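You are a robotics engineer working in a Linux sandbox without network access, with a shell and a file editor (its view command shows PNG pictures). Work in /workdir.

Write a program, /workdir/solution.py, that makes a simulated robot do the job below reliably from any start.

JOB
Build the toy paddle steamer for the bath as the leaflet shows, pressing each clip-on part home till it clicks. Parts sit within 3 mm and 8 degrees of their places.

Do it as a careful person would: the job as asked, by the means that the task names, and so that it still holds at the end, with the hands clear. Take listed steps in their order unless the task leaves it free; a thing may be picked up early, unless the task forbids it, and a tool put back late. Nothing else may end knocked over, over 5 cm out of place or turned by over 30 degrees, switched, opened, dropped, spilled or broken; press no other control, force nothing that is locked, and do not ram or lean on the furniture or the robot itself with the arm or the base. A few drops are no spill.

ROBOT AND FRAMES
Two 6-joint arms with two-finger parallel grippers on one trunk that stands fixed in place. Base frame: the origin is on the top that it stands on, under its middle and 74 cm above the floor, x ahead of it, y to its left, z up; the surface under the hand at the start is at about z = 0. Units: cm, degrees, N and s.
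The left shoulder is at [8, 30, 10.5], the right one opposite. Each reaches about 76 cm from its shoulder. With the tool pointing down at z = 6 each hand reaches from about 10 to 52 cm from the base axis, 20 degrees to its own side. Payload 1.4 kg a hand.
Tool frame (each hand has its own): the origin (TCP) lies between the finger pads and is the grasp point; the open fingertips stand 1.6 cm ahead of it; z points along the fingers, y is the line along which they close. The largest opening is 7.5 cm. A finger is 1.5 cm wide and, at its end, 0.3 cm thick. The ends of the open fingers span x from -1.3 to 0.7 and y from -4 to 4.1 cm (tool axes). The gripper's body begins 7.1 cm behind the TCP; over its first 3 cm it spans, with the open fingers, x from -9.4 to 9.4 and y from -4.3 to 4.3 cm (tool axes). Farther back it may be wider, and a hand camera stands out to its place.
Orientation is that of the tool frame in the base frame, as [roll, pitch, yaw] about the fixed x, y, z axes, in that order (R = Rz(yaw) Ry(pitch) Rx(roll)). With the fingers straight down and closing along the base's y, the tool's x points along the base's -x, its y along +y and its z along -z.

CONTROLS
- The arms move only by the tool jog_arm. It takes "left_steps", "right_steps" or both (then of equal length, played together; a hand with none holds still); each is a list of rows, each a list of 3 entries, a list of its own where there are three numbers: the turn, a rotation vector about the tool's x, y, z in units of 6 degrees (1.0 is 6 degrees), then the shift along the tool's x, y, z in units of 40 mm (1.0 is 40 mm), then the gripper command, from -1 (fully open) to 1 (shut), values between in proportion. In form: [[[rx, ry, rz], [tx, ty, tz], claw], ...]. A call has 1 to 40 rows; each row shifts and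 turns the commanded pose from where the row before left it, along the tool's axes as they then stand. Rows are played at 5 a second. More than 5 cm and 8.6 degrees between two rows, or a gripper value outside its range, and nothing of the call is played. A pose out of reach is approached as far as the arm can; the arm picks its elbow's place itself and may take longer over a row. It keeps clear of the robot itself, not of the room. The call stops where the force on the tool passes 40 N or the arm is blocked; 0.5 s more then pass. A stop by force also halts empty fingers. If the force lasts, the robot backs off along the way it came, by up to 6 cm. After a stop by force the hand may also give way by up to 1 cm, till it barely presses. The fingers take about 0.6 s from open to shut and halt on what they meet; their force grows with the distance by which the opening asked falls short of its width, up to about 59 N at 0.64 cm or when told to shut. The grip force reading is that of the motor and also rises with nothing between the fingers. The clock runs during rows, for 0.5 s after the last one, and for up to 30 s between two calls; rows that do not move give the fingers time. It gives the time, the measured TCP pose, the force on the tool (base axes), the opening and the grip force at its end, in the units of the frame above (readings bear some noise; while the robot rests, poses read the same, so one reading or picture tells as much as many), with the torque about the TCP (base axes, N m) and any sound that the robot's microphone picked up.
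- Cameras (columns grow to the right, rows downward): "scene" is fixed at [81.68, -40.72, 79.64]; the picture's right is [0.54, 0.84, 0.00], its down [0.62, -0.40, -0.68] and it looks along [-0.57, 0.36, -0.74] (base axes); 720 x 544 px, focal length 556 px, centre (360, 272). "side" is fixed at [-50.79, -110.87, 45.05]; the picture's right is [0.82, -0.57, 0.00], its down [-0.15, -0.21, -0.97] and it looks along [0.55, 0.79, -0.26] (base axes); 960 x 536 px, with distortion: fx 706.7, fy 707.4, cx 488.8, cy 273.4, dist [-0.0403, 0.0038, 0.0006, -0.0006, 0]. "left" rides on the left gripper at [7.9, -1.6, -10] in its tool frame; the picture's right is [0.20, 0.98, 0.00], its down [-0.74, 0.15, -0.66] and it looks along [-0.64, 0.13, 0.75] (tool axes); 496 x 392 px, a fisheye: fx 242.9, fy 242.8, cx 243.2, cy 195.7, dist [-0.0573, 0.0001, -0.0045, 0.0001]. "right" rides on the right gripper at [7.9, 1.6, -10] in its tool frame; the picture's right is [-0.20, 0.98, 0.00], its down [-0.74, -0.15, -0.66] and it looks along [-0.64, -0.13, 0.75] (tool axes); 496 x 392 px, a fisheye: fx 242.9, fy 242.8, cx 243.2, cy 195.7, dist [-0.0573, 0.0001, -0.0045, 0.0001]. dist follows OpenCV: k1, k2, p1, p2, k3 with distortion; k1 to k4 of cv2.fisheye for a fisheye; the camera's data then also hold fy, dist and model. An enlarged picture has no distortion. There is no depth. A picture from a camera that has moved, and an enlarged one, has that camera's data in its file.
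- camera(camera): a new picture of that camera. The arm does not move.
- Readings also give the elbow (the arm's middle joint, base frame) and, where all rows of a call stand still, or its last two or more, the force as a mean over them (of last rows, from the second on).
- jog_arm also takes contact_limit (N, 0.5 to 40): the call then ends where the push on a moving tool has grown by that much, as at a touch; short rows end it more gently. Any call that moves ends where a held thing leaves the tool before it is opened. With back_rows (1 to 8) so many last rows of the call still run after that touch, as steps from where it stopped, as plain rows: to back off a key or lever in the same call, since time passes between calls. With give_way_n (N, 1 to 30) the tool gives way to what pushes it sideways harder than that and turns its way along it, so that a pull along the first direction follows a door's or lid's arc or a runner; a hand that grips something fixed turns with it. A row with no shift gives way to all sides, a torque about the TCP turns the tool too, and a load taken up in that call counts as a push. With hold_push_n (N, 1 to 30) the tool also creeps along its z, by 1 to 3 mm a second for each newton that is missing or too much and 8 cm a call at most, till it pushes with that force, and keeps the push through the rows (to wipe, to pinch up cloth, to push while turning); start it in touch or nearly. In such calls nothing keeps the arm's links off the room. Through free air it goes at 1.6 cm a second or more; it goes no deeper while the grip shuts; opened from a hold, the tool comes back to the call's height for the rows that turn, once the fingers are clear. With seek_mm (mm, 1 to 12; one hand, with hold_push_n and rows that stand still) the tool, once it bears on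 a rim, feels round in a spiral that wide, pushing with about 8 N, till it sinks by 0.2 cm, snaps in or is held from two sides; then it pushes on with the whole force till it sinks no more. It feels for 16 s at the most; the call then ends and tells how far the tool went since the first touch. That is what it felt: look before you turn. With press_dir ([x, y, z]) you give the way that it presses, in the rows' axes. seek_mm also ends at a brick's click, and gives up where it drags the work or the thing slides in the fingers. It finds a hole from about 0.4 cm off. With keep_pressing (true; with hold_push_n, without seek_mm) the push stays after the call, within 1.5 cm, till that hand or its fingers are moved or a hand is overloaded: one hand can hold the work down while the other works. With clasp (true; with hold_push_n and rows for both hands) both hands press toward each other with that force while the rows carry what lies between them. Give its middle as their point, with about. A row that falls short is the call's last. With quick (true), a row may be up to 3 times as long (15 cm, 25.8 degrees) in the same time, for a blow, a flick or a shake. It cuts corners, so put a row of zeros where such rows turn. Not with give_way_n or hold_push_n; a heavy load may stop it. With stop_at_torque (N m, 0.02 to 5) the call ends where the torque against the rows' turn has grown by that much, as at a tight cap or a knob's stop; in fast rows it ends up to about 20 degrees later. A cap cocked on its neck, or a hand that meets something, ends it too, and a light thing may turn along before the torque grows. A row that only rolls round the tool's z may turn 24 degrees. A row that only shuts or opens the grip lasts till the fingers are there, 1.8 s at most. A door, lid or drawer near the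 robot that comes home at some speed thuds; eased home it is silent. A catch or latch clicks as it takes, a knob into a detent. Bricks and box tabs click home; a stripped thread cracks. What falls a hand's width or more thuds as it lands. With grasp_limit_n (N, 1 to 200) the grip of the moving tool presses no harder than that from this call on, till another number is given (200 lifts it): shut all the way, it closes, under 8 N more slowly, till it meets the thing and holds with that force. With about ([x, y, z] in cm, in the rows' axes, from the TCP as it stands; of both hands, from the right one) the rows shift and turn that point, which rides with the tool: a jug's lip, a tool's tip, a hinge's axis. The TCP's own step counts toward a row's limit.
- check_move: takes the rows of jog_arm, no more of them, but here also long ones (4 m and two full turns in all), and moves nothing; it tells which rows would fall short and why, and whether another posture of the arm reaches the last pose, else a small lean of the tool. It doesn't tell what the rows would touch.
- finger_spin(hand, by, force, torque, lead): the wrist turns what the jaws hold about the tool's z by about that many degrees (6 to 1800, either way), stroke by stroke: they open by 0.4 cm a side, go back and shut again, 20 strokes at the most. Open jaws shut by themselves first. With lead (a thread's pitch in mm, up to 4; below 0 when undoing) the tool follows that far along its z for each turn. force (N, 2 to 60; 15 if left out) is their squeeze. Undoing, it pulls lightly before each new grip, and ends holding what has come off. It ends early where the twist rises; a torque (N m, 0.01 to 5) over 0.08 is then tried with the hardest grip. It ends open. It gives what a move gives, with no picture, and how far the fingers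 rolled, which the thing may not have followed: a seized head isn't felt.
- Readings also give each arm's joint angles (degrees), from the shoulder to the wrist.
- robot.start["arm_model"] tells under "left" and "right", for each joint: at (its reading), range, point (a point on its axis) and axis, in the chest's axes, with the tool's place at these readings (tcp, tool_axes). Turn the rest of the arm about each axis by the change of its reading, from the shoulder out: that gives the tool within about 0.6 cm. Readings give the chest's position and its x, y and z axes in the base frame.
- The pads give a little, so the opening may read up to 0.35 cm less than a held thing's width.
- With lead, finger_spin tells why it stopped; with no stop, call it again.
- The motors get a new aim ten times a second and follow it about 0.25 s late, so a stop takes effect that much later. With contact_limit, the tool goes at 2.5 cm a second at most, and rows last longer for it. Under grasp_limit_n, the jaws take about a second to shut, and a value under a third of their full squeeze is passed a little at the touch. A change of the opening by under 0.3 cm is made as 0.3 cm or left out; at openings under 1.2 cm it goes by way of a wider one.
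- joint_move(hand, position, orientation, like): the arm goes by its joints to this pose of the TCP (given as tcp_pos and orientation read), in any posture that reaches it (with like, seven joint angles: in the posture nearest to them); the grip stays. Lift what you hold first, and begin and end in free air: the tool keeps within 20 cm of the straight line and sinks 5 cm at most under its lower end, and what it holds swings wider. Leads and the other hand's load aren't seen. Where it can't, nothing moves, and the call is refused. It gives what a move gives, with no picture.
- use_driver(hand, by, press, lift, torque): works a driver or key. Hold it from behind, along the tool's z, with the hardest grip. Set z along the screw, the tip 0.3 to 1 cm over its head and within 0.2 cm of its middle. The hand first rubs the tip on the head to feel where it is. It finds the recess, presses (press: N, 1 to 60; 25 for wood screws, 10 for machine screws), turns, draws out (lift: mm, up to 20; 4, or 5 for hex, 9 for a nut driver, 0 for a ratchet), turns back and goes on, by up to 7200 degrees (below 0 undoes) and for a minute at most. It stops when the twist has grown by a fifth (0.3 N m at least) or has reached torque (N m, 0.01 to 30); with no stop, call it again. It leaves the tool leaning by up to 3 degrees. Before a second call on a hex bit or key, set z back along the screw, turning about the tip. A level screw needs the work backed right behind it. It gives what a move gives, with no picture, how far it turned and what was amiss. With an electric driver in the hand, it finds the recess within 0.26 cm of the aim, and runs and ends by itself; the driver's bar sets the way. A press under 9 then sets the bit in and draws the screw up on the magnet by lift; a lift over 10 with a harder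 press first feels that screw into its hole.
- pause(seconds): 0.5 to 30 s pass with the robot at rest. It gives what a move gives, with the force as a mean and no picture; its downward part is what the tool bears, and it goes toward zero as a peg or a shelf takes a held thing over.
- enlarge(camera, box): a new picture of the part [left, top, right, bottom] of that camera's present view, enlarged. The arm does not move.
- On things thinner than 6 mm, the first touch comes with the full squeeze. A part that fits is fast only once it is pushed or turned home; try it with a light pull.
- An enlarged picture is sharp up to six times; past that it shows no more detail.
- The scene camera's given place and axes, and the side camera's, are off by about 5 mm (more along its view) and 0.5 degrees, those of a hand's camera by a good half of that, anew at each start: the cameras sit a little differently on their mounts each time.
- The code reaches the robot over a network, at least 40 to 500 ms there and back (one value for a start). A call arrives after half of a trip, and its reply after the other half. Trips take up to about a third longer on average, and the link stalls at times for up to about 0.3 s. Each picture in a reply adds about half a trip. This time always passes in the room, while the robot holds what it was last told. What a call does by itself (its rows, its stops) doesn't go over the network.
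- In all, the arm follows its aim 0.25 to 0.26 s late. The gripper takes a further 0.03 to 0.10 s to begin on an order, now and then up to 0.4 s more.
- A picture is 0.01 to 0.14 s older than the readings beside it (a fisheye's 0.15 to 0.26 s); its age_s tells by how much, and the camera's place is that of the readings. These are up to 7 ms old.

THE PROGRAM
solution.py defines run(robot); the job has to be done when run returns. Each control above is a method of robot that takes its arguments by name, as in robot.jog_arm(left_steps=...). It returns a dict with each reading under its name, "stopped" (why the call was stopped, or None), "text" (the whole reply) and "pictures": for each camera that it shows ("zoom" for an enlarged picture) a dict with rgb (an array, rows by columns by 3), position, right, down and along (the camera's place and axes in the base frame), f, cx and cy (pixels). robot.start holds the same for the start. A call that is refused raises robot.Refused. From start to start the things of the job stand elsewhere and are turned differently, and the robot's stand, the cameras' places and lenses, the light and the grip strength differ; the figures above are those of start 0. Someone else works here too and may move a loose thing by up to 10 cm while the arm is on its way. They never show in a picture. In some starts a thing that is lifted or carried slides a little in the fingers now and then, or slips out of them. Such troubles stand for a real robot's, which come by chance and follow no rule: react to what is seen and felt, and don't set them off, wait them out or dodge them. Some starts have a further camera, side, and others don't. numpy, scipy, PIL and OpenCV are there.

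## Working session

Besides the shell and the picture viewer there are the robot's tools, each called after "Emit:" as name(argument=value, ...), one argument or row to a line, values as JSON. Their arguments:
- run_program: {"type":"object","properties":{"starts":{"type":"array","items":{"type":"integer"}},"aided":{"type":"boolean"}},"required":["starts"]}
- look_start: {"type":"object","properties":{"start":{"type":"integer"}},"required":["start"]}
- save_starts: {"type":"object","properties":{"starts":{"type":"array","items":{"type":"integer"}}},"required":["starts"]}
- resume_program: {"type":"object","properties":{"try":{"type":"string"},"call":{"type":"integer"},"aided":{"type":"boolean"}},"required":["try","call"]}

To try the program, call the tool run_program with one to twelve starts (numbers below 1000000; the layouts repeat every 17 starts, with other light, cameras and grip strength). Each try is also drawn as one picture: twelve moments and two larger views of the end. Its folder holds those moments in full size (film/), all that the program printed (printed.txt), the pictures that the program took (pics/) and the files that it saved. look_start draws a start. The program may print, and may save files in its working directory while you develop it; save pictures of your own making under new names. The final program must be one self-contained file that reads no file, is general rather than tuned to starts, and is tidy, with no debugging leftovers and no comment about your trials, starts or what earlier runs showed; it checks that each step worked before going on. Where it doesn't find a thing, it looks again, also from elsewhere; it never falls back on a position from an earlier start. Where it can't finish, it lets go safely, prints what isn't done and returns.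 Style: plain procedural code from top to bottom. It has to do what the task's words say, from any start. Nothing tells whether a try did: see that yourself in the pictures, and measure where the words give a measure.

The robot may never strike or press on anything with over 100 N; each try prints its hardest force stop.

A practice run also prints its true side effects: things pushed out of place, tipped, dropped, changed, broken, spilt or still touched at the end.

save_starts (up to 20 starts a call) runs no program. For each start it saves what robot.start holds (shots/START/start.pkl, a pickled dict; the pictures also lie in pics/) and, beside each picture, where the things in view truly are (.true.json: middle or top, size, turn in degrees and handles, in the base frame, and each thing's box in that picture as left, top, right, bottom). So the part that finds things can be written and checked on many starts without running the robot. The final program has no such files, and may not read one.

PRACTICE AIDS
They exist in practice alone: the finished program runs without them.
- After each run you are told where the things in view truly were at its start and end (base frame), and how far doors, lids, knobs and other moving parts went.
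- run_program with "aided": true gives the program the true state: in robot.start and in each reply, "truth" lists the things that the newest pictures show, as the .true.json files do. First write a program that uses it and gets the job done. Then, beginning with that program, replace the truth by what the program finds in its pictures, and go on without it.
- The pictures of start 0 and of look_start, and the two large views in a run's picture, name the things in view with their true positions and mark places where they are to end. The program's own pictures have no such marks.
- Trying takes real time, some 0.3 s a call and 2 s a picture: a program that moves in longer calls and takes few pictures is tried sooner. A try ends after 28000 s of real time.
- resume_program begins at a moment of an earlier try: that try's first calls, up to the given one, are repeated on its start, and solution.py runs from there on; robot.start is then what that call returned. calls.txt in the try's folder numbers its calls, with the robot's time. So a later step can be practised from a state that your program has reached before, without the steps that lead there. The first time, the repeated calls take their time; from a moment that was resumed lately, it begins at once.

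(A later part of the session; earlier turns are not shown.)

```bash
cd /workdir && cat p/60_grasp.py p/63_close.py
```

```text
# ---------------------------------------------------------------- choosing how to take and turn a part

# Where a part may be pinched: the point, the turn about z of the closing line from y, and the width there.
BITES = dict(
    motor=[((0, 0, z), turn, width) for z in (1.6, 2.3) for turn, width in ((0, 2.8), (90, 3.2))],
    ballast=[((0, 0, 1.19), 0, 2.58)],
    shaft=[((0, 0, 0), 90, 1.7)],
    deck=[((0.4, 0, 1.0), 0, 3.93)],
    mast=[((0, 0, 4.5), 0, 1.19), ((0, 0, 7.0), 0, 0.69)],
    lantern=[((0, 0, 2.6), 0, 1.7), ((0, 0, 1.4), 0, 1.37)],
    barrel=[((0, 0, 1.29), 0, 1.7), ((0, 0, 1.75), 0, 1.7)],
    knob=[((0, 0, 2.15), 0, 0.55), ((0, 0, 2.09), 90, 2.8), ((0, 0, 0.75), 90, 1.2), ((0, 0, 0.75), 0, 1.2)],
    cabin=[((x, 0, 1.9), 0, 4.9) for x in (-1.5, 0, 1.5)],
    guard=[((0, 0, 1.1), 0, 2.3), ((0, 0, 2.6), 90, 0.88), ((0, 0, 2.6), 0, 0.88)],
    wheelhouse=[((0, 0, 1.3), 0, 3.38), ((0, 0, 1.3), 90, 2.58)],
    funnel=[((0, 0, 2.3), 0, 2.05), ((0, 0, 3.4), 0, 2.09)],
    ring=[((0, 0, 0.39), 0, 2.59)],
    roof=[((0, 0, 0.42), 0, 3.58)],
    basket=[((0, 0, 0.9), 0, 2.28)],
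    flag=[((0, 0, 1.1), turn, 1.39) for turn in (0, 30, -30, 45, -45, 60, -60)])

# Points of the finger's pad in the tool's x and z, and how far each lies from the pad's edge.
PADS = ((0, 0.65, 0.62), (0, 1.0, 0.33), (0.28, 1.0, 0.33), (-0.55, 1.0, 0.33), (0.42, 1.14, 0.19), (-0.05, 1.14, 0.19),
        (-0.62, 1.14, 0.19))
ROOM_TO_TAKE, ROOM_TO_LEAVE = 1.0, 0.6
HOVER, RUN_UP = 0.35, 1.2


@cache
def grasps(kind):
    """The tool's poses in the part's frame, the width that each holds, and a price for being less sure."""
    found = []
    for point, turn, width in BITES[kind]:
        for half in (0,) if kind in ROUND else (0, 180):
            for a in range(0, 360, 5):
                R = rz(turn + half) @ ry(a)
                found += [(pose(R, point - R @ (x, 0, z)), width, 0.22 / inset + 0.15 / width) for x, z, inset in PADS]
    return tuple(np.array(column) for column in zip(*found))


@cache
def twins(kind):
    """The moves of a part in its own frame that make no difference to it."""
    turns = SYMMETRIES[kind]
    if kind in ROUND:
        turns = [R @ rz(a) for R in turns for a in range(0, 360, 15)]
    middle = SHAPES[kind]["middle"] * (0, 0, 1)
    return np.array([pose(R, middle - R @ middle) for R in turns])


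def levelled(kind, T):
    """T, with a part that spins freely spun so that a line to close along is level."""
    if kind == "shaft":
        return T @ pose(ry(np.degrees(np.arctan2(T[2, 0], T[2, 2]))))
    if kind in ROUND:
        return T @ pose(rz(np.degrees(np.arctan2(T[2, 1], T[2, 0]))))
    return T


def hand_prices(arm, field, tools, openings, lift):
    """The price of having the hand at each pose and of lifting it from there; infinite where it can't be done."""
    q, prices = posture(arm, tools), np.full(len(tools), np.inf)
    k = np.flatnonzero(leeway(q) > 1)
    free = np.minimum(leeway(q[k]), leeway(posture(arm, shift(0, 0, lift) @ tools[k])))
    fits = (free > 1) & (hand_clearance(field, tools[k], openings[k], HAND[:16]) > 0.04)
    k, free = k[fits], free[fits]
    gap = np.minimum(hand_clearance(field, tools[k], openings[k]), arm_clearance(field, frames_of(arm, q[k])))
    k, free, gap = k[gap > 0.04], free[gap > 0.04], gap[gap > 0.04]
    far = np.maximum(norm(tools[k, :2, 3] - arm["shoulder"][:2, 3]) - 40, 0)
    prices[k] = 0.06 / gap + 2.5 / (free + 2) + 0.004 * far ** 2 + 0.4 * (1 + tools[k, 2, 2])
    return prices


def seating_prices(arm, tools, point):
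    """What is added where a part is to be seated at the point: for a low view, and for a push that bends the wrist."""
    sight = unit(point - (tools @ mount(arm))[:, :3, 3])
    lever = jacobian(arm, np.tile(point, (len(tools), 1)), posture(arm, tools))[:, 2, 3:]
    return 2.5 * (1 + sight[:, 2]) ** 2 + (lever ** 2).sum(1) / 200


def grip_prices(world, field, kind, poses, step=None):
    """For poses of a part that differ only in place and heading: the price of each grasp with each hand.

    With a step, the poses are on its seat. Gives the prices and the twins that they hold for, by pose, hand and grasp.
    """
    G, width, price = grasps(kind)
    lift, spare = (step["entry"] + HOVER + RUN_UP, ROOM_TO_LEAVE) if step else (2.0, ROOM_TO_TAKE)
    T = (poses[0] @ twins(kind))[:, None] @ G
    twin, g = np.nonzero((T[..., 2, 2] < -0.2) & (np.abs(T[..., 2, 1]) < 0.6))
    T = T[twin, g]
    floor = apply(poses[0], SHAPES[kind]["V"])[:, 2].min()
    own = hand_clearance(own_field(kind, poses[0], -99 if step or len(poses) == 1 else floor), T, width[g] + ROOM_TO_TAKE)
    twin, g, T, own = (a[own > 0.03] for a in (twin, g, T, own))
    base = price[g] * (1.5 if step else 1) + (T[:, 2, 1] / 0.45) ** 2 + 0.02 / own
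    prices, best = np.full((len(poses), 2, len(G)), np.inf, np.float32), np.zeros((len(poses), 2, len(G)), np.int8)
    for s, P in enumerate(poses):
        tools = P @ inv(poses[0]) @ T
        for h, arm in enumerate(world["arms"].values()):
            total = base + hand_prices(arm, field, tools, width[g] + spare, lift)
            order = np.flatnonzero(total < np.inf)
            if step:
                total[order] += seating_prices(arm, tools[order], P[:3, 3])
            order = order[np.argsort(-total[order])]
            prices[s, h, g[order]], best[s, h, g[order]] = total[order], twin[order]
    return prices, best


# The directions in a part's frame that point up when it lies on its side.
LYING = dict(knob=[(0, 1, -0.225)], flag=[(0.225, 1, 0), (0.225, -1, 0)], lantern=[(1, 0, 0.065)],
             wheelhouse=[(0, 1, 0), (1, 0, 0)], cabin=[(0, 1, 0), (0, -1, 0)], guard=[(0, 1, 0)], motor=[(0, 1, 0)],
             shaft=[], deck=[], ring=[])


def rests(kind):
    """The ways in which a part can stand or lie on a flat top at z = 0: upright first."""
    V, middle = SHAPES[kind]["V"], SHAPES[kind]["middle"] * (0, 0, 1)
    turns = [turn_between(unit(up), UP) for up in [UP] + LYING.get(kind, [(1, 0, 0)])]
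    return [levelled(kind, pose(R, -np.r_[(R @ middle)[:2], (V @ R[2]).min()])) for R in turns]


def free_spots(world, field, kind, shunned, number=9):
    """Flat, empty places on the board or the table where a part can be set down, spread well apart and from a point."""
    ring = RINGS[min(np.searchsorted(RINGS * CELL, SHAPES[kind]["radius"] + 1.2), len(RINGS) - 1)]
    high = field["layers"][..., list(RINGS).index(ring)]
    low = cv2.erode(world["ground"], np.ones((2 * ring + 1, 2 * ring + 1), np.uint8))
    tall = cv2.distanceTransform((field["layers"][..., 0] < 1.8).astype(np.uint8), cv2.DIST_L2, 3) * CELL
    i, j = (5 * a for a in np.nonzero(((high - low < 0.02) & (high < 1))[::5, ::5]))
    spots = np.c_[CORNER + CELL * (np.c_[i, j] + 0.5), high[i, j]]
    reach = np.array([norm(spots[:, :2] - arm["shoulder"][:2, 3]) for arm in world["arms"].values()]).min(0)
    worth = np.minimum(tall[i, j], 7) - 0.25 * np.abs(reach - 34) + 2 * spots[:, 2]
    worth[(spots[:, 0] < 12) | (spots[:, 0] > 52) | (np.abs(apply(inv(world["boat"]), spots)[:, 0]) > 37)] = -99
    worth[tall[i, j] < SHAPES[kind]["radius"] + 1] = -99
    if shunned is not None:
        worth[norm(spots - shunned) < 12] = -99
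    chosen = []
    while len(chosen) < number and len(worth) and worth.max() > -50:
        chosen.append(spots[worth.argmax()])
        worth[norm(spots - chosen[-1]) < 8] = -99
    return chosen


def stopovers(world, field, part, step, aside):
    """Yields groups of poses in which a part may be let go on its way, each with the step if they are on its pin."""
    kind = part["kind"]
    full = 360 // min(len(SYMMETRIES[kind]), 2)
    if kind in ("knob", "flag") and not aside:
        yield [seat_of(world, step) @ pose(rz(a)) for a in range(15, full, 15)], step
    spots = free_spots(world, field, kind, middle_of(kind, part["T"]) if aside else None)
    for k, rest in enumerate(rests(kind) if spots else ()):
        headings = range(0, 360, 20) if k else (0, 7) if kind in ROUND else range(0, full, 20)
        yield [pose(rz(a), spot) @ rest for spot in spots for a in headings], None


def plan_move(world, part, step, aside=False):
    """The first move of the cheapest way to get a part to its seat, with stopovers where they help; or nothing.

    With aside, the part is only to be put out of the way, ready for its step.
    """
    kind, field = part["kind"], room(world, part)
    ends, steps, start = [seat_of(world, step)], [step], levelled(kind, part["T"])
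    (take,), (taken,) = grip_prices(world, field, kind, [start])
    prices, placed = grip_prices(world, room(world, part, step) if aside else field, kind, ends, step)
    take, first = take + part["failed"], prices + (np.inf if aside else 0)
    if np.isinf(take.min()):
        return None
    for poses, on_pin in stopovers(world, field, part, step, aside):
        if (take + first).min() < (5 if len(ends) == 1 else 11):
            break
        ends, steps = ends + poses, steps + [on_pin] * len(poses)
        prices, placed = (np.concatenate(both) for both in
                          zip((prices, placed), grip_prices(world, field, kind, poses, on_pin)))
        first = np.concatenate([prices[:1], prices[1:] + np.inf])
        for _ in range(3):
            first[1:] = prices[1:] + 0.5 + (prices[1:] + first.min(0)).min((1, 2), keepdims=True)
        first[0] += np.inf if aside else 0
    total = take + first
    s, h, g = np.unravel_index(total.argmin(), total.shape)
    if np.isinf(total[s, h, g]):
        return None
    note("plan", kind, "take %.2f (best %.2f) put %.2f total %.2f (seat best %.2f)" % (take[h, g], take.min(), prices[s, h, g], total[s, h, g], prices[0].min()), "h", h, "g", g // 504, g // 7 % 72 * 5, g % 7, "end", s, len(ends), ends[s][:3, 3], ends[s][2, 2])  #DEV
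    return dict(part=part, arm=list(world["arms"].values())[h], grasp=grasps(kind)[0][g], width=grasps(kind)[1][g],
                start=start @ twins(kind)[taken[h, g]], end=ends[s] @ twins(kind)[placed[s, h, g]],
                step=steps[s], last=s == 0, price=total[s, h, g], arms=list(world["arms"].values()))


def seat_of(world, step):
    """The pose in which the step's part is home."""
    return world["boat"] @ shift(*step["seat"])


def take_price(world, part, field):
    return grip_prices(world, field, part["kind"], [levelled(part["kind"], part["T"])])[0].min()
# ---------------------------------------------------------------- seeing parts from close by

def refit(view, kind, T, prior, reach, others):
    """Fits a part that is expected at T; looks further afield if it is not there. Gives the fit, or nothing."""
    shape, point = SHAPES[kind], middle_of(kind, T)
    start = shift(*slide(view, [(shape, T)], others, reach)) @ T
    results = [fit([view], [(shape, HERE)], S, prior, r, others, mean=T) for S, r in ((T, 0.5 * reach), (start, 0.2))]
    result = max(results, key=lambda r: r["support"])
    if result["support"] < 0.6:
        found = search(view, kind, point, 2 * reach, lambda R: np.ones(len(R), bool), others, 0.7)
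        if found["score"] > GOOD and found["support"] > result["support"] + 0.05:
            result = found
    if result["points"] > 30:
        result = fit([view], [(shape, HERE)], result["T"], prior * 0.5, 0.06, others, count=500, rounds=2)
        result["T"] = nearest_twin(kind, result["T"], T)
    note("refit", kind, "support %.2f n %d" % (result["support"], result["points"]),  #DEV
         np.degrees(difference(result["T"], T, shape["middle"])[:3]), difference(result["T"], T, shape["middle"])[3:])  #DEV
    show("refit_" + kind, view, [(shape, result["T"])], others)  #DEV
    return result if result["support"] > 0.45 and result["points"] > 30 else None


def lose(part, T):
    """Forgets the pose of a part that isn't where it was thought to be, at T."""
    note("LOST", part["kind"])  #DEV
    part.update(T=None, seated=False, last=middle_of(part["kind"], T), failed=0)


def look_at(world, arm, part, reach):
    """Renews the pose of a loose part from where the hand is, or forgets it. Tells whether it was seen."""
    kind, others = part["kind"], jaws(arm) + bodies(world, part)
    view = hand_view(arm, middle_of(kind, part["T"]), SHAPES[kind]["radius"] + 2 * reach + 0.5)
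    keep("at_" + kind, view, others, kind=kind, expected=part["T"], tool=tool(arm), reach=reach, boat=world["boat"])  #DEV
    free = refit(view, kind, part["T"], spread(5, (reach, reach, 0.3)), reach, others)
    if free and kind == "ballast":
        free = right_side_up(view, free, others)
    if free:
        part["T"] = (rested(world, view, kind, free, others) or free)["T"]
        deeper = middle_of(kind, free["T"]) - middle_of(kind, part["T"])
        part["T"] = shift(*deeper * 0.5 * np.exp(-(norm(deeper) / 0.6) ** 2)) @ part["T"]
    elif shown(view, kind, part["T"], others) > 0.4:
        lose(part, part["T"])
    return bool(free)


def look_round(world, arm, point, without):
    """Takes the hand's bearings, and renews the poses of the loose parts next to the point that are in plain view."""
    view = hand_view(arm, point, 40)
    locate(world, arm, view, landmarks_of(world), point)
    for part in loose_parts(world):
        kind = part["kind"]
        if (part is not without and norm(apply(part["T"], skin(kind)[:200]) - point).min() < SHAPES[without["kind"]]["radius"] + 3
                and shown(view, kind, part["T"], jaws(arm) + bodies(world, part)) > 0.75):
            look_at(world, arm, part, 0.8)


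def look_in_hand(world, arm):
    """Renews the pose of the held part in the hand. Tells whether it was seen there."""
    part, T = arm["held"], tool(arm)
    kind, axes = part["kind"], np.kron(np.eye(2), T[:3, :3])
    point, line = apply(part["grip"], part["bite"][:3, 3]), part["grip"][:3, :3] @ part["bite"][:3, 1]
    square = np.r_[rotvec(turn_between(line, [0, np.sign(line[1]), 0])), 0, -point[1], 0]
    expected = T @ nudge(part["grip"], square, point)
    view, others = hand_view(arm, middle_of(kind, expected), SHAPES[kind]["radius"] + 1.2), jaws(arm)[:3] + bodies(world)
    keep("hand_" + kind, view, others, kind=kind, expected=expected, tool=T, gap=arm["gap"], bite=part["bite"], hand=arm["hand"])  #DEV
    result = arm["gap"] > 0.2 and refit(view, kind, expected, axes @ spread((0.2, 3, 0.2), (0.1, 0.04, 0.1)) @ axes.T, 0.4, others)
    if result:
        part["grip"] = inv(T) @ result["T"]
    return bool(result)


def boat_marks(world, without=None):
    return [(SHAPES[part["kind"]], part["T"]) for part in world["parts"] if part["seated"] and part is not without]


def settled(world, arm, view, part):
    """The pose that a seated part has within its play."""
    kind = part["kind"]
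    prior = spread((1.5, 1.5, 0.1) if kind == "mast" else (0.3, 0.3, 1), (0.07, 0.07, 0.03))
    result = fit([view], [(SHAPES[kind], HERE)], part["T"], prior, 0.15, jaws(arm) + bodies(world, part), np.zeros(3),
                 count=600, rounds=2)
    note("   settled", kind, "%.2f n %d" % (result["support"], result["points"]), np.degrees(difference(result["T"], part["T"], np.zeros(3))[:3]), difference(result["T"], part["T"], np.zeros(3))[3:])  #DEV
    return result["T"] if result["support"] > 0.45 else part["T"]


def look_at_boat(world, arm, base, point, radius, loaded=False):
    """Gives the move by which a seated part, the base, is seen off its nominal pose.

    The hand takes its bearings from the picture, unless it is loaded and bends; then the bend is part of the move.
    """
    view, move = hand_view(arm, point, radius), HERE
    marks = landmarks_of(world) if radius > 12 else boat_marks(world)
    if loaded:
        for reach in (0.5, 0.1):
            move = fit([view], marks, move, spread(1, 0.4), reach, jaws(arm), point, HERE, 600, 2)["T"]
        view["T"] = inv(move) @ view["T"]
    else:
        locate(world, arm, view, marks, point)
    return move @ settled(world, arm, view, base) @ inv(base["T"])


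def right_side_up(view, result, others):
    """The ballast is nearly a cube: this is the best of its fits with each pair of faces as top and bottom."""
    shape, results = SHAPES["ballast"], [dict(result, support=result["support"] + 0.03)]
    for R in (rx(90), ry(90)):
        T = result["T"] @ pose(R, shape["middle"] - R @ shape["middle"])
        results.append(fit([view], [(shape, HERE)], T, spread(5, 0.5), 0.3, others, count=500, rounds=4))
    note("   ballast sides", [(round(r["support"], 2), round(r["T"][2, 2], 2)) for r in results])  #DEV
    return max(results, key=lambda r: r["support"])
```

```bash
cd /workdir && cat p/65_hold.py p/80_job.py
```

```text
# ---------------------------------------------------------------- taking a part and setting it down

# The joints' stiffness in N cm for each radian, and turns that take up the play of those that a descent leaves alone.
STIFFNESS = np.array([28000, 28000, 25000, 930, 930, 930])
PLAY = np.array([0.7, 0, 0, 0, -1.3, 1.3])


def come_down(arm, goal, opening=None):
    """Brings the tool down onto a pose nearby with the play of each joint taken up the same way every time."""
    q = posture(arm, goal) + arm["lag"]
    high = raised(arm, q, RUN_UP)
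    jog(arm, [high + PLAY, high + PLAY, high, *np.linspace(high, q, 5)[1:]], opening, cm=1.5, degrees=4)
    arm["lag"] += (arm["aim"] - arm["q"] - arm["lag"]) * (0.6 if arm["lag"].any() else 1)


def bear(arm, goal, point=None, force=0, cm=0.3):
    """Commands the tool to a pose, and beyond it so far that it bears down on a point with this force."""
    q = posture(arm, goal)
    give = np.degrees(jacobian(arm, point, q).T @ (-force * UP) / STIFFNESS) if force else 0
    return jog(arm, [q + arm["lag"] + give], cm=cm, degrees=5 * cm, rest=0)


def feel_down(arm, goal, lowest, step=0.3):
    """Lowers the tool toward a pose, to this height above it at most. Tells whether it came to bear on something."""
    free, height = [min(arm["force"][2], 3), 1], tool(arm)[2, 3] - goal[2, 3]
    while height > lowest + 0.02:
        height = max(height - step, lowest)
        arrived = bear(arm, shift(0, 0, height) @ goal)
        off = tool(arm)[:3, 3] - goal[:3, 3]
        note("      down %.2f" % height, off, arm["force"])  #DEV
        if not arrived or arm["force"][2] > np.mean(free) + 3 or off[2] > height + 0.45:
            return True
        free.append(arm["force"][2])
    return False


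def rise_by(arm, height):
    """Lifts the tool straight up."""
    steps = int(np.ceil(height / 1.5))
    return jog(arm, [raised(arm, arm["aim"], height * (k + 1) / steps) for k in range(steps)], cm=1.5, rest=0)


def clear_height(kind, T, hand):
    """How far the hand has to rise from its pose till the fingertips are above the part."""
    return np.clip(apply(T, SHAPES[kind]["V"])[:, 2].max() - apply(hand, HAND[:8, :3])[:, 2].min(), 0.6, 5) + 0.4


def roomy(field, hand, width, least):
    """An opening that leaves room round a part of this width: generous, unless the fingers would then touch something."""
    openings = np.minimum(width + np.linspace(2.2, least, 5), WIDEST)
    gaps = hand_clearance(field, np.array([hand] * 5), openings)
    return openings[np.argmax(np.minimum(gaps, 0.5) + 0.25 * (openings - width))]


def distrust(move):
    """Makes the grasps like this move's dearer."""
    part, G = move["part"], grasps(move["part"]["kind"])[0]
    like = np.exp(((G[:, :3, :3] * move["grasp"][:3, :3]).sum((1, 2)) - 3) / 0.1)
    part["failed"] = part["failed"] + np.outer([2 if arm is move["arm"] else 1 for arm in move["arms"]], like)


def take(world, move):
    """Picks a part up as planned. Tells whether it is in the hand; if not, its pose is renewed or forgotten."""
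    part, arm, width = move["part"], move["arm"], move["width"]
    kind, planned, goal = part["kind"], part["T"], move["start"] @ move["grasp"]
    over = clear_height(kind, planned, goal)
    make_way(world, arm)
    travel(world, arm, raised(arm, posture(arm, goal), over + 2.0), width + 2.5)
    arm["lag"] = np.zeros(6)
    look_round(world, arm, middle_of(kind, planned), part)
    field = room(world, part)
    for k in range(4):
        seen = look_at(world, arm, part, 0.3 if k else 0.8)
        if part["T"] is None or not alike(kind, part["T"], planned, 1.0, 10):
            return False
        goal = nearest_twin(kind, part["T"], move["start"]) @ move["grasp"]
        opening = roomy(field, goal, width, ROOM_TO_TAKE)
        gap = hand_clearance(field, goal[None], np.array([opening]))[0]
        above = tool(arm, raised(arm, posture(arm, goal), over))
        note("   off", difference(tool(arm), above, np.zeros(3))[3:], "gap %.2f" % gap, "spare %.1f" % (opening - width), seen)  #DEV
        if gap < -0.2 or leeway(posture(arm, goal)) < -0.5:
            distrust(move)
            return False
        if k == 3 or k and norm(difference(tool(arm), above, np.zeros(3))[3:5]) < 0.1 + 0.08 * (opening - width):
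            break
        come_down(arm, above, opening)
    if over > 1.2:
        jog(arm, [raised(arm, posture(arm, goal), h) + arm["lag"] for h in np.linspace(over, 0.8, 4)[1:]], cm=0.6, rest=0)
    if feel_down(arm, goal, 0, 0.45) and tool(arm)[2, 3] > goal[2, 3] + 0.55:
        note("BLOCKED on the way down")  #DEV
        rise_by(arm, over + 1)
        distrust(move)
        return False
    if tool(arm)[2, 3] > goal[2, 3] + 0.1 and arm["force"][2] < 4:
        bear(arm, shift(0, 0, goal[2, 3] - tool(arm)[2, 3]) @ goal)
    note("at grasp", difference(tool(arm), goal, np.zeros(3))[3:], arm["force"])  #DEV
    before = inv(tool(arm)) @ goal @ inv(move["grasp"])
    jog(arm, [], width - 0.25, rest=2)
    jog(arm, [], 0, rest=2)
    note("closed", "gap %.2f width %.2f" % (arm["gap"], width), arm["reply"][arm["hand"] + "_gripper_force"], arm["force"])  #DEV
    part.update(T=None, grip=before, bite=move["grasp"])
    arm["held"] = part
    if abs(arm["gap"] - width) < 0.5:
        rise_by(arm, 2.5)
        if not still_held(world, arm, width):
            distrust(move)
            return False
        note("grip off plan", np.degrees(difference(part["grip"], inv(move["grasp"]), SHAPES[kind]["middle"])[:3]), difference(part["grip"], inv(move["grasp"]), SHAPES[kind]["middle"])[3:])  #DEV
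        return True
    let_go(world, arm, max(arm["gap"], width))
    distrust(move)
    return False


def still_held(world, arm, width):
    """Looks at what the hand holds. Tells whether it is there; a part that has dropped out is forgotten."""
    part = arm["held"]
    if look_in_hand(world, arm) or arm["gap"] > 0.4 * width:
        return True
    arm["held"] = None
    lose(part, tool(arm) @ part.pop("grip"))
    return False


def let_go(world, arm, width):
    """Opens the fingers and lifts them off the part."""
    part, field = arm["held"], room(world)
    part["T"], arm["held"] = tool(arm) @ part.pop("grip"), None
    jog(arm, [], roomy(field, tool(arm), width, ROOM_TO_LEAVE), rest=3)
    rise_by(arm, clear_height(part["kind"], part["T"], tool(arm)) + 0.8)


def holding(arm, end, height=0):
    """The tool's pose at which the held part is this high above the pose end."""
    return shift(0, 0, height) @ end @ inv(arm["held"]["grip"])


def held_off(arm, end):
    """The turn and the shift by which the held part lies off the pose end."""
    return difference(tool(arm) @ arm["held"]["grip"], end, np.zeros(3))


def suited(world, move):
    """The twin of the move's end that suits the grip as it really is, and whether the hand has room there."""
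    arm, step, kind = move["arm"], move["step"], move["part"]["kind"]
    ends = move["end"] @ twins(kind)
    if kind in ROUND or kind == "shaft":
        spins = [pose(rot(np.radians(a) * np.eye(3)[1 if kind == "shaft" else 2])) for a in range(-14, 15, 2)]
        ends = (ends[:, None] @ np.array(spins)).reshape(-1, 4, 4)
    tools, field = ends @ inv(arm["held"]["grip"]), room(world)
    openings = np.full(len(ends), move["width"] + ROOM_TO_LEAVE)
    planned = (move["end"] @ move["grasp"])[:3, :3]
    turn = np.sqrt(np.maximum(3 - (tools[:, :3, :3] * planned).sum((1, 2)), 0))
    gap = np.minimum(hand_clearance(field, tools, openings), 0.3)
    free = np.minimum(leeway(posture(arm, tools)), leeway(posture(arm, shift(0, 0, step["entry"] + HOVER if step else 1) @ tools)))
    k = np.argmin(turn - 3 * gap - 0.15 * np.minimum(free, 3) + 9 * ((gap < -0.15) | (free < -0.5)))
    note("   suited turn %.2f gap %.2f free %.1f" % (turn[k], gap[k], free[k]))  #DEV
    return ends[k], gap[k] > -0.15 and free[k] > -0.5


def set_down(world, move, end):
    """Sets the held part down on the table or board, at the pose end."""
    arm, part = move["arm"], move["part"]
    travel(world, arm, raised(arm, posture(arm, holding(arm, end)), 2.8))
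    look_round(world, arm, end[:3, 3], part)
    if still_held(world, arm, move["width"]):
        arm["lag"], end = np.zeros(6), suited(world, dict(move, end=end, step=None))[0]
        come_down(arm, holding(arm, end, 1.0))
        if feel_down(arm, holding(arm, end), -1.2, 0.25):
            bear(arm, shift(0, 0, -0.1) @ tool(arm))
        let_go(world, arm, move["width"])
        look_at(world, arm, part, 0.5)


# ---------------------------------------------------------------- putting a part on the boat

def base_of(world, step):
    """The seated part that takes the step's part."""
    seat = seat_of(world, step)[:3, 3]
    return min((part for part in world["parts"] if part["seated"] and part["kind"] == step["onto"]),
               key=lambda part: norm(part["T"][:3, 3] - seat))


def seek(arm):
    """Lets the tool feel round for the hole on whose rim it bears."""
    down = (inv(chain(arm["q"])[6]) @ chain(posture(arm, shift(0, 0, -0.3) @ tool(arm)))[6])[:3, 3]
    before = tool(arm)  #DEV
    jog(arm, [], rest=3, hold_push_n=9, seek_mm=4, press_dir=unit(down).tolist())
    note("   SEEK", (tool(arm) - before)[:3, 3], arm["force"], "tool z", tool(arm)[:3, 2])  #DEV
    arm["aim"] = arm["q"] + arm["lag"]


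def next_aim(misses):
    """The offset from a seat that is likeliest to go in, after these offsets didn't."""
    grid = np.stack(np.meshgrid(*[np.linspace(-0.5, 0.5, 41)] * 2), -1).reshape(-1, 2)
    odds = np.exp(-0.5 * (norm(grid) / 0.17) ** 2)
    for miss in misses:
        odds *= 1 - 0.6 * np.exp(-0.5 * (norm(grid - miss) / 0.1) ** 2)
    return grid[odds.argmax()]


def line_up(world, arm, step, end, aim):
    """Hovers the held part over the pose end, offset by aim. Gives the end as it is seen."""
    kind, entry, seen = step["kind"], step["entry"], end
    point, reach = end[:3, 3] + entry * UP, 0 if kind in ROUND else 0.5 * SHAPES[kind]["radius"]
    for k in range(6):
        come_down(arm, holding(arm, shift(*aim) @ seen, entry + HOVER + 0.4 * (not arm["lag"].any())))
        seen = look_at_boat(world, arm, base_of(world, step), point, max(8, SHAPES[kind]["radius"] + 4)) @ end
        off = held_off(arm, shift(*aim) @ seen)
        note("   align", np.degrees(off[:3]), off[3:] - (entry + HOVER) * UP, arm["force"], arm["lag"])  #DEV
        if norm(off[3:5]) + reach * abs(off[2]) < 0.07 + 0.015 * k and off[5] > entry - 0.1:
            break
    return seen


def fit_on(world, move, end):
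    """Feeds the held part onto its pin or into its socket, presses it down and lets go. Tells whether it went on."""
    arm, part, step = move["arm"], move["part"], move["step"]
    entry, base, radius = step["entry"], base_of(world, step), max(8, SHAPES[part["kind"]]["radius"] + 4)
    travel(world, arm, raised(arm, posture(arm, holding(arm, end)), entry + HOVER + RUN_UP + 0.5))
    look_at_boat(world, arm, base, end[:3, 3], 20)
    arm["lag"], bias, misses = np.zeros(6), np.zeros(3), []
    for _ in range(6):
        if not still_held(world, arm, move["width"]):
            return False
        end, fits = suited(world, dict(move, end=end))
        if not fits:
            break
        aim = bias + np.r_[next_aim([miss - bias[:2] for miss in misses]), 0]
        seen = shift(*aim) @ line_up(world, arm, step, end, aim)
        if entry > 1.5:
            feel_down(arm, holding(arm, seen), entry - 0.9) or feel_down(arm, holding(arm, seen), -0.8, 0.4)
        else:
            feel_down(arm, holding(arm, seen), -0.8)
        off = held_off(arm, look_at_boat(world, arm, base, end[:3, 3], radius, True) @ end)
        note("   touch", np.degrees(off[:3]), off[3:], "entry", entry, "aim", aim, arm["force"])  #DEV
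        if misses and off[5] - bias[2] > max(0.55 * entry, entry - 0.35):
            seek(arm)
            off = held_off(arm, look_at_boat(world, arm, base, end[:3, 3], radius, True) @ end)
            note("   sought", np.degrees(off[:3]), off[3:], arm["force"])  #DEV
            seen[:2, 3] -= held_off(arm, seen)[3:5] * -1
        if off[5] - bias[2] < max(0.55 * entry, entry - 0.35):
            for force in (6, 10, 14) if move["last"] else (4,):
                seen[2, 3] = end[2, 3] + min(off[5], 0.3)
                bear(arm, holding(arm, seen), seen[:3, 3], force)
                note("      press", force, held_off(arm, seen)[3:], arm["force"])  #DEV
            off = held_off(arm, look_at_boat(world, arm, base, end[:3, 3], radius, True) @ end)
            note("   pressed", np.degrees(off[:3]), off[3:])  #DEV
            if off[5] - bias[2] < 0.4:
                seen[2, 3] = end[2, 3] + off[5]
                bear(arm, holding(arm, seen))
                let_go(world, arm, move["width"])
                part["T"] = end
                return True
        elif abs(off[5] - entry) < 0.5:
            sight = end[:3, 3] + entry * UP - camera(arm)[:3, 3]
            bias += 0.6 * ((off[5] - entry) * sight / min(sight[2], -0.4 * norm(sight)) - bias)
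        misses.append(off[3:5])
        note("MISS", part["kind"], len(misses), "bias", bias)  #DEV
        bear(arm, holding(arm, seen, entry + HOVER + 0.5), cm=0.6)
    put_back(world, move)
    return False


def put_back(world, move):
    """Sets the held part down on a free spot, in a pose that the hand can give it."""
    arm, kind, field = move["arm"], move["part"]["kind"], room(world)
    ends = np.array([pose(rz(a), spot) @ rest @ twin for spot in free_spots(world, field, kind, None)
                     for rest in rests(kind) for a in range(0, 360, 30) for twin in twins(kind)[::1 + (kind in ROUND)]]
                    + [move["start"]])
    prices = hand_prices(arm, field, ends @ inv(arm["held"]["grip"]), np.full(len(ends), move["width"] + ROOM_TO_LEAVE), 2)
    prices[-1] = min(prices[-1], 99)
    note("PUT BACK", kind, prices.min())  #DEV
    distrust(move)
    set_down(world, move, ends[prices.argmin()])


def is_on(world, arm, part, seat):
    """Tells whether the part is seen on its seat; if not, its pose is renewed or forgotten."""
    kind, shape, others = part["kind"], SHAPES[part["kind"]], jaws(arm) + bodies(world, part)
    point = middle_of(kind, seat)
    locate(world, arm, hand_view(arm, point, max(9, shape["radius"] + 4)), boat_marks(world, part), point)
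    view = hand_view(arm, point, shape["radius"] + 1.5)
    keep("on_" + kind, view, others, kind=kind, expected=seat, tool=tool(arm))  #DEV
    free = refit(view, kind, seat, spread(4, 0.3), 0.4, others)
    near = max((fit([view], [(shape, HERE)], T, spread((1, 1, 15), (0.02, 0.02, 0.1)), 0.2, others, np.zeros(3), seat, 500)
                for T in [seat] + ([free["T"]] if free else [])), key=lambda r: r["support"])
    off, colour = difference(nearest_twin(kind, near["T"], seat), seat, np.zeros(3)), colour_match(view, shape, near["T"], others)[0]
    note("IS ON?", kind, "%.2f free %.2f colour %.2f" % (near["support"], free["support"] if free else 0, colour), np.degrees(off[:3]), off[3:])  #DEV
    plain = near["support"] > free["support"] - 0.12 if free else near["support"] + colour > 0.8
    if plain and norm(off[3:5]) < 0.3 and abs(off[5]) < 0.4 and np.degrees(norm(off[:3])) < 7:
        return True
    if free:
        part.update(T=free["T"], seated=False)
    else:
        lose(part, seat)
    return False


def carry(world, move):
    """Makes one planned move of a part, which is marked as seated if that brought it home."""
    part, arm = move["part"], move["arm"]
    part["moves"] += 1
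    if not take(world, move):
        return
    end, fits = suited(world, move)
    if not fits:
        put_back(world, move)
    elif not move["step"]:
        set_down(world, move, end)
    elif fit_on(world, move, end):
        part["seated"] = is_on(world, arm, part, part["T"]) and move["last"]
    if part["T"] is not None and not alike(part["kind"], part["T"], move["start"], 2, 20):
        part["failed"] = 0


# ---------------------------------------------------------------- pressing a part home with the fingertips

# Where a part is pressed from above, and the opening of the fingers for it.
PRESS = dict(motor=((0, 0, 3.2), 1.4), ballast=((0, 0, 2.39), 0), shaft=((0, 0, 0.85), 0), deck=((0.4, 0, 1.56), 0),
             mast=((0, 0, 9.19), 0), lantern=((0, 0, 3.9), 0), barrel=((0, 0, 2.59), 0), knob=((0, 0, 2.8), 0),
             cabin=((1.2, 0, 2.98), 0), guard=((0, 0, 2.98), 0), wheelhouse=((0, 0, 2.99), 0), funnel=((0, 0, 4.6), 1.45),
             ring=((0, 0, 0.79), 1.5), roof=((0, 0, 1.5), 0), basket=((0, 0, 1.5), 1.75), flag=((0, 0, 2.0), 0))
TIP = np.array([-0.05, 0, FINGER[0, 0]])


def press_home(world, part, choice=0):
    """Presses on a seated part ever harder, till it clicks. Tells whether it did."""
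    local, opening = PRESS[part["kind"]]
    point, field, options = apply(part["T"], local), room(world, part), []
    for arm in world["arms"].values():
        outward = np.degrees(np.arctan2(*(point - arm["shoulder"][:3, 3])[1::-1]))
        turns = [rz(outward) @ ry(90 - lean) @ rz(sway) @ rx(roll) @ TOOL[:3, :3]
                 for lean in range(0, 45, 4) for sway in (-10, 0, 10) for roll in range(-105, 106, 15)]
        tools = np.array([pose(R, point - R @ TIP) for R in turns])
        prices = (hand_prices(arm, field, tools, np.full(len(tools), opening), 2) + 2 * seating_prices(arm, tools, point)
                  + (3 + 20 * opening) * tools[:, 2, 1] ** 2)
        options += [(prices[k], arm, tools[k]) for k in np.argsort(prices)[:12:4] if prices[k] < np.inf]
    if not options:
        return False
    price, arm, goal = sorted(options, key=lambda option: option[0])[choice % len(options)]
    note("press plan", part["kind"], arm["hand"], price, "tool z", goal[:3, 2], posture(arm, goal))  #DEV
    make_way(world, arm)
    travel(world, arm, raised(arm, posture(arm, goal), 2.5), opening)
    arm["lag"], clicks = np.zeros(6), world["clicks"]
    seen = look_at_boat(world, arm, part, point, 20)
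    for k in range(4):
        come_down(arm, shift(0, 0, 0.7) @ seen @ goal)
        seen = look_at_boat(world, arm, part, point, 8)
        note("   align", (tool(arm) - seen @ goal)[:3, 3])  #DEV
        if norm((tool(arm) - seen @ goal)[:2, 3]) < 0.1 + 0.02 * k:
            break
    goal = shift(*apply(seen, point) - point) @ goal
    feel_down(arm, goal, -0.7)
    goal[2, 3] = tool(arm)[2, 3]
    for force in (8, 14, 20, 26, 31, 35):
        if world["clicks"] > clicks or not bear(arm, goal, apply(goal, TIP), force):
            break
        note("      press", force, (tool(arm) - goal)[:3, 3], arm["force"])  #DEV
    note("   pressed", (tool(arm) - look_at_boat(world, arm, part, point, 8, True) @ goal)[:3, 3])  #DEV
    bear(arm, shift(0, 0, 0.3) @ goal, cm=0.5)
    rise_by(arm, 2.5)
    is_on(world, arm, part, part["T"]); part["seated"] = part["T"] is not None  #DEV
    return world["clicks"] > clicks


# ---------------------------------------------------------------- the job

def last_step(part):
    return [step for step in LEAFLET if step["kind"] == part["kind"]][-1]


def save_from_the_boat(world, step):
    """Moves the later parts aside that the growing boat would make hard to take."""
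    for part in loose_parts(world):
        x, y, _ = apply(inv(world["boat"]), middle_of(part["kind"], part["T"]))
        if part["kind"] != step["kind"] and abs(x) < 18 and -12 < y and part["moves"] < 3:
            later = take_price(world, part, room(world, part, last_step(part)))
            if later > 3 and later > take_price(world, part, room(world, part)) + 1.2:
                move = plan_move(world, part, last_step(part), True)
                if move:
                    carry(world, move)


def clear_the_way(world, part, step, price):
    """Moves a loose part aside that keeps this one from being put on for less than the price. Tells if there was one."""
    ends = middle_of(part["kind"], part["T"]), seat_of(world, step)[:3, 3]
    near = [(norm(ends - middle_of(p["kind"], p["T"])).min() - SHAPES[p["kind"]]["radius"], p)
            for p in loose_parts(world) if p is not part and p["moves"] < 3]
    near = [p for distance, p in sorted(near, key=lambda pair: pair[0])[:5] if distance < 13]
    for gone in [[p] for p in near] + [near]:
        rest = dict(world, parts=[p for p in world["parts"] if not any(p is other for other in gone)])
        freed = plan_move(rest, part, step)
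        for other in gone if freed and freed["price"] < price else ():
            move = plan_move(world, other, last_step(other), True)
            if move:
                carry(world, move)
                return True
    return False


def find_again(world, part):
    """Looks for a part whose place isn't known: round its last place first, then everywhere."""
    kind = part["kind"]
    note("FIND", kind, part["last"])  #DEV
    for choice in range(2 * (part["last"] is not None)):
        if part["T"] is None:
            point = np.r_[part["last"][:2], min(part["last"][2], room(world)["layers"][cells(CORNER, CELLS, part["last"])][0] + 1)]
            arm = view_from_above(world, point, 6, choice)
            score, _, T = identify(world, arm, [kind], point, 2.5, True)
            if score > GOOD:
                part["T"] = T
            else:
                scan(world, arm, True)
                follow_leads(world)
    for lookouts in (LOOKOUTS, MORE_LOOKOUTS):
        for arm in world["arms"].values():
            if part["T"] is None:
                survey(world, arm, lookouts, True)
                follow_leads(world)


def inspect(world, part, choice):
    """Renews the poses of a part and its neighbours from a clear view."""
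    point = middle_of(part["kind"], part["T"])
    arm = view_from_above(world, point, SHAPES[part["kind"]]["radius"], choice)
    look_round(world, arm, point, part)
    look_at(world, arm, part, 0.8)


def do_step(world, step):
    """Gets a part of the step's kind onto its seat. Gives that part, or nothing."""
    looks = searches = 0
    for _ in range(8):
        for part in missing(world):
            if part["last"] is not None or part["kind"] == step["kind"] and searches < 2:
                searches += part["kind"] == step["kind"]
                find_again(world, part)
                part["last"] = None
        parts = [part for part in loose_parts(world) if part["kind"] == step["kind"]]
        if not parts and searches >= 2:
            return None
        moves = [move for move in (plan_move(world, part, step) for part in parts) if move]
        move = min(moves, key=lambda m: m["price"], default=None)
        price = move["price"] if move else np.inf
        if price > 11 and any(clear_the_way(world, part, step, min(price - 3, 30)) for part in parts):
            continue
        if move:
            carry(world, move)
            if move["part"]["seated"]:
                return move["part"]
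        elif parts and looks < 3:
            note("NO PLAN", step["kind"])  #DEV
            inspect(world, parts[looks % len(parts)], looks)
            looks += 1
        elif parts:
            return None
    return None
```

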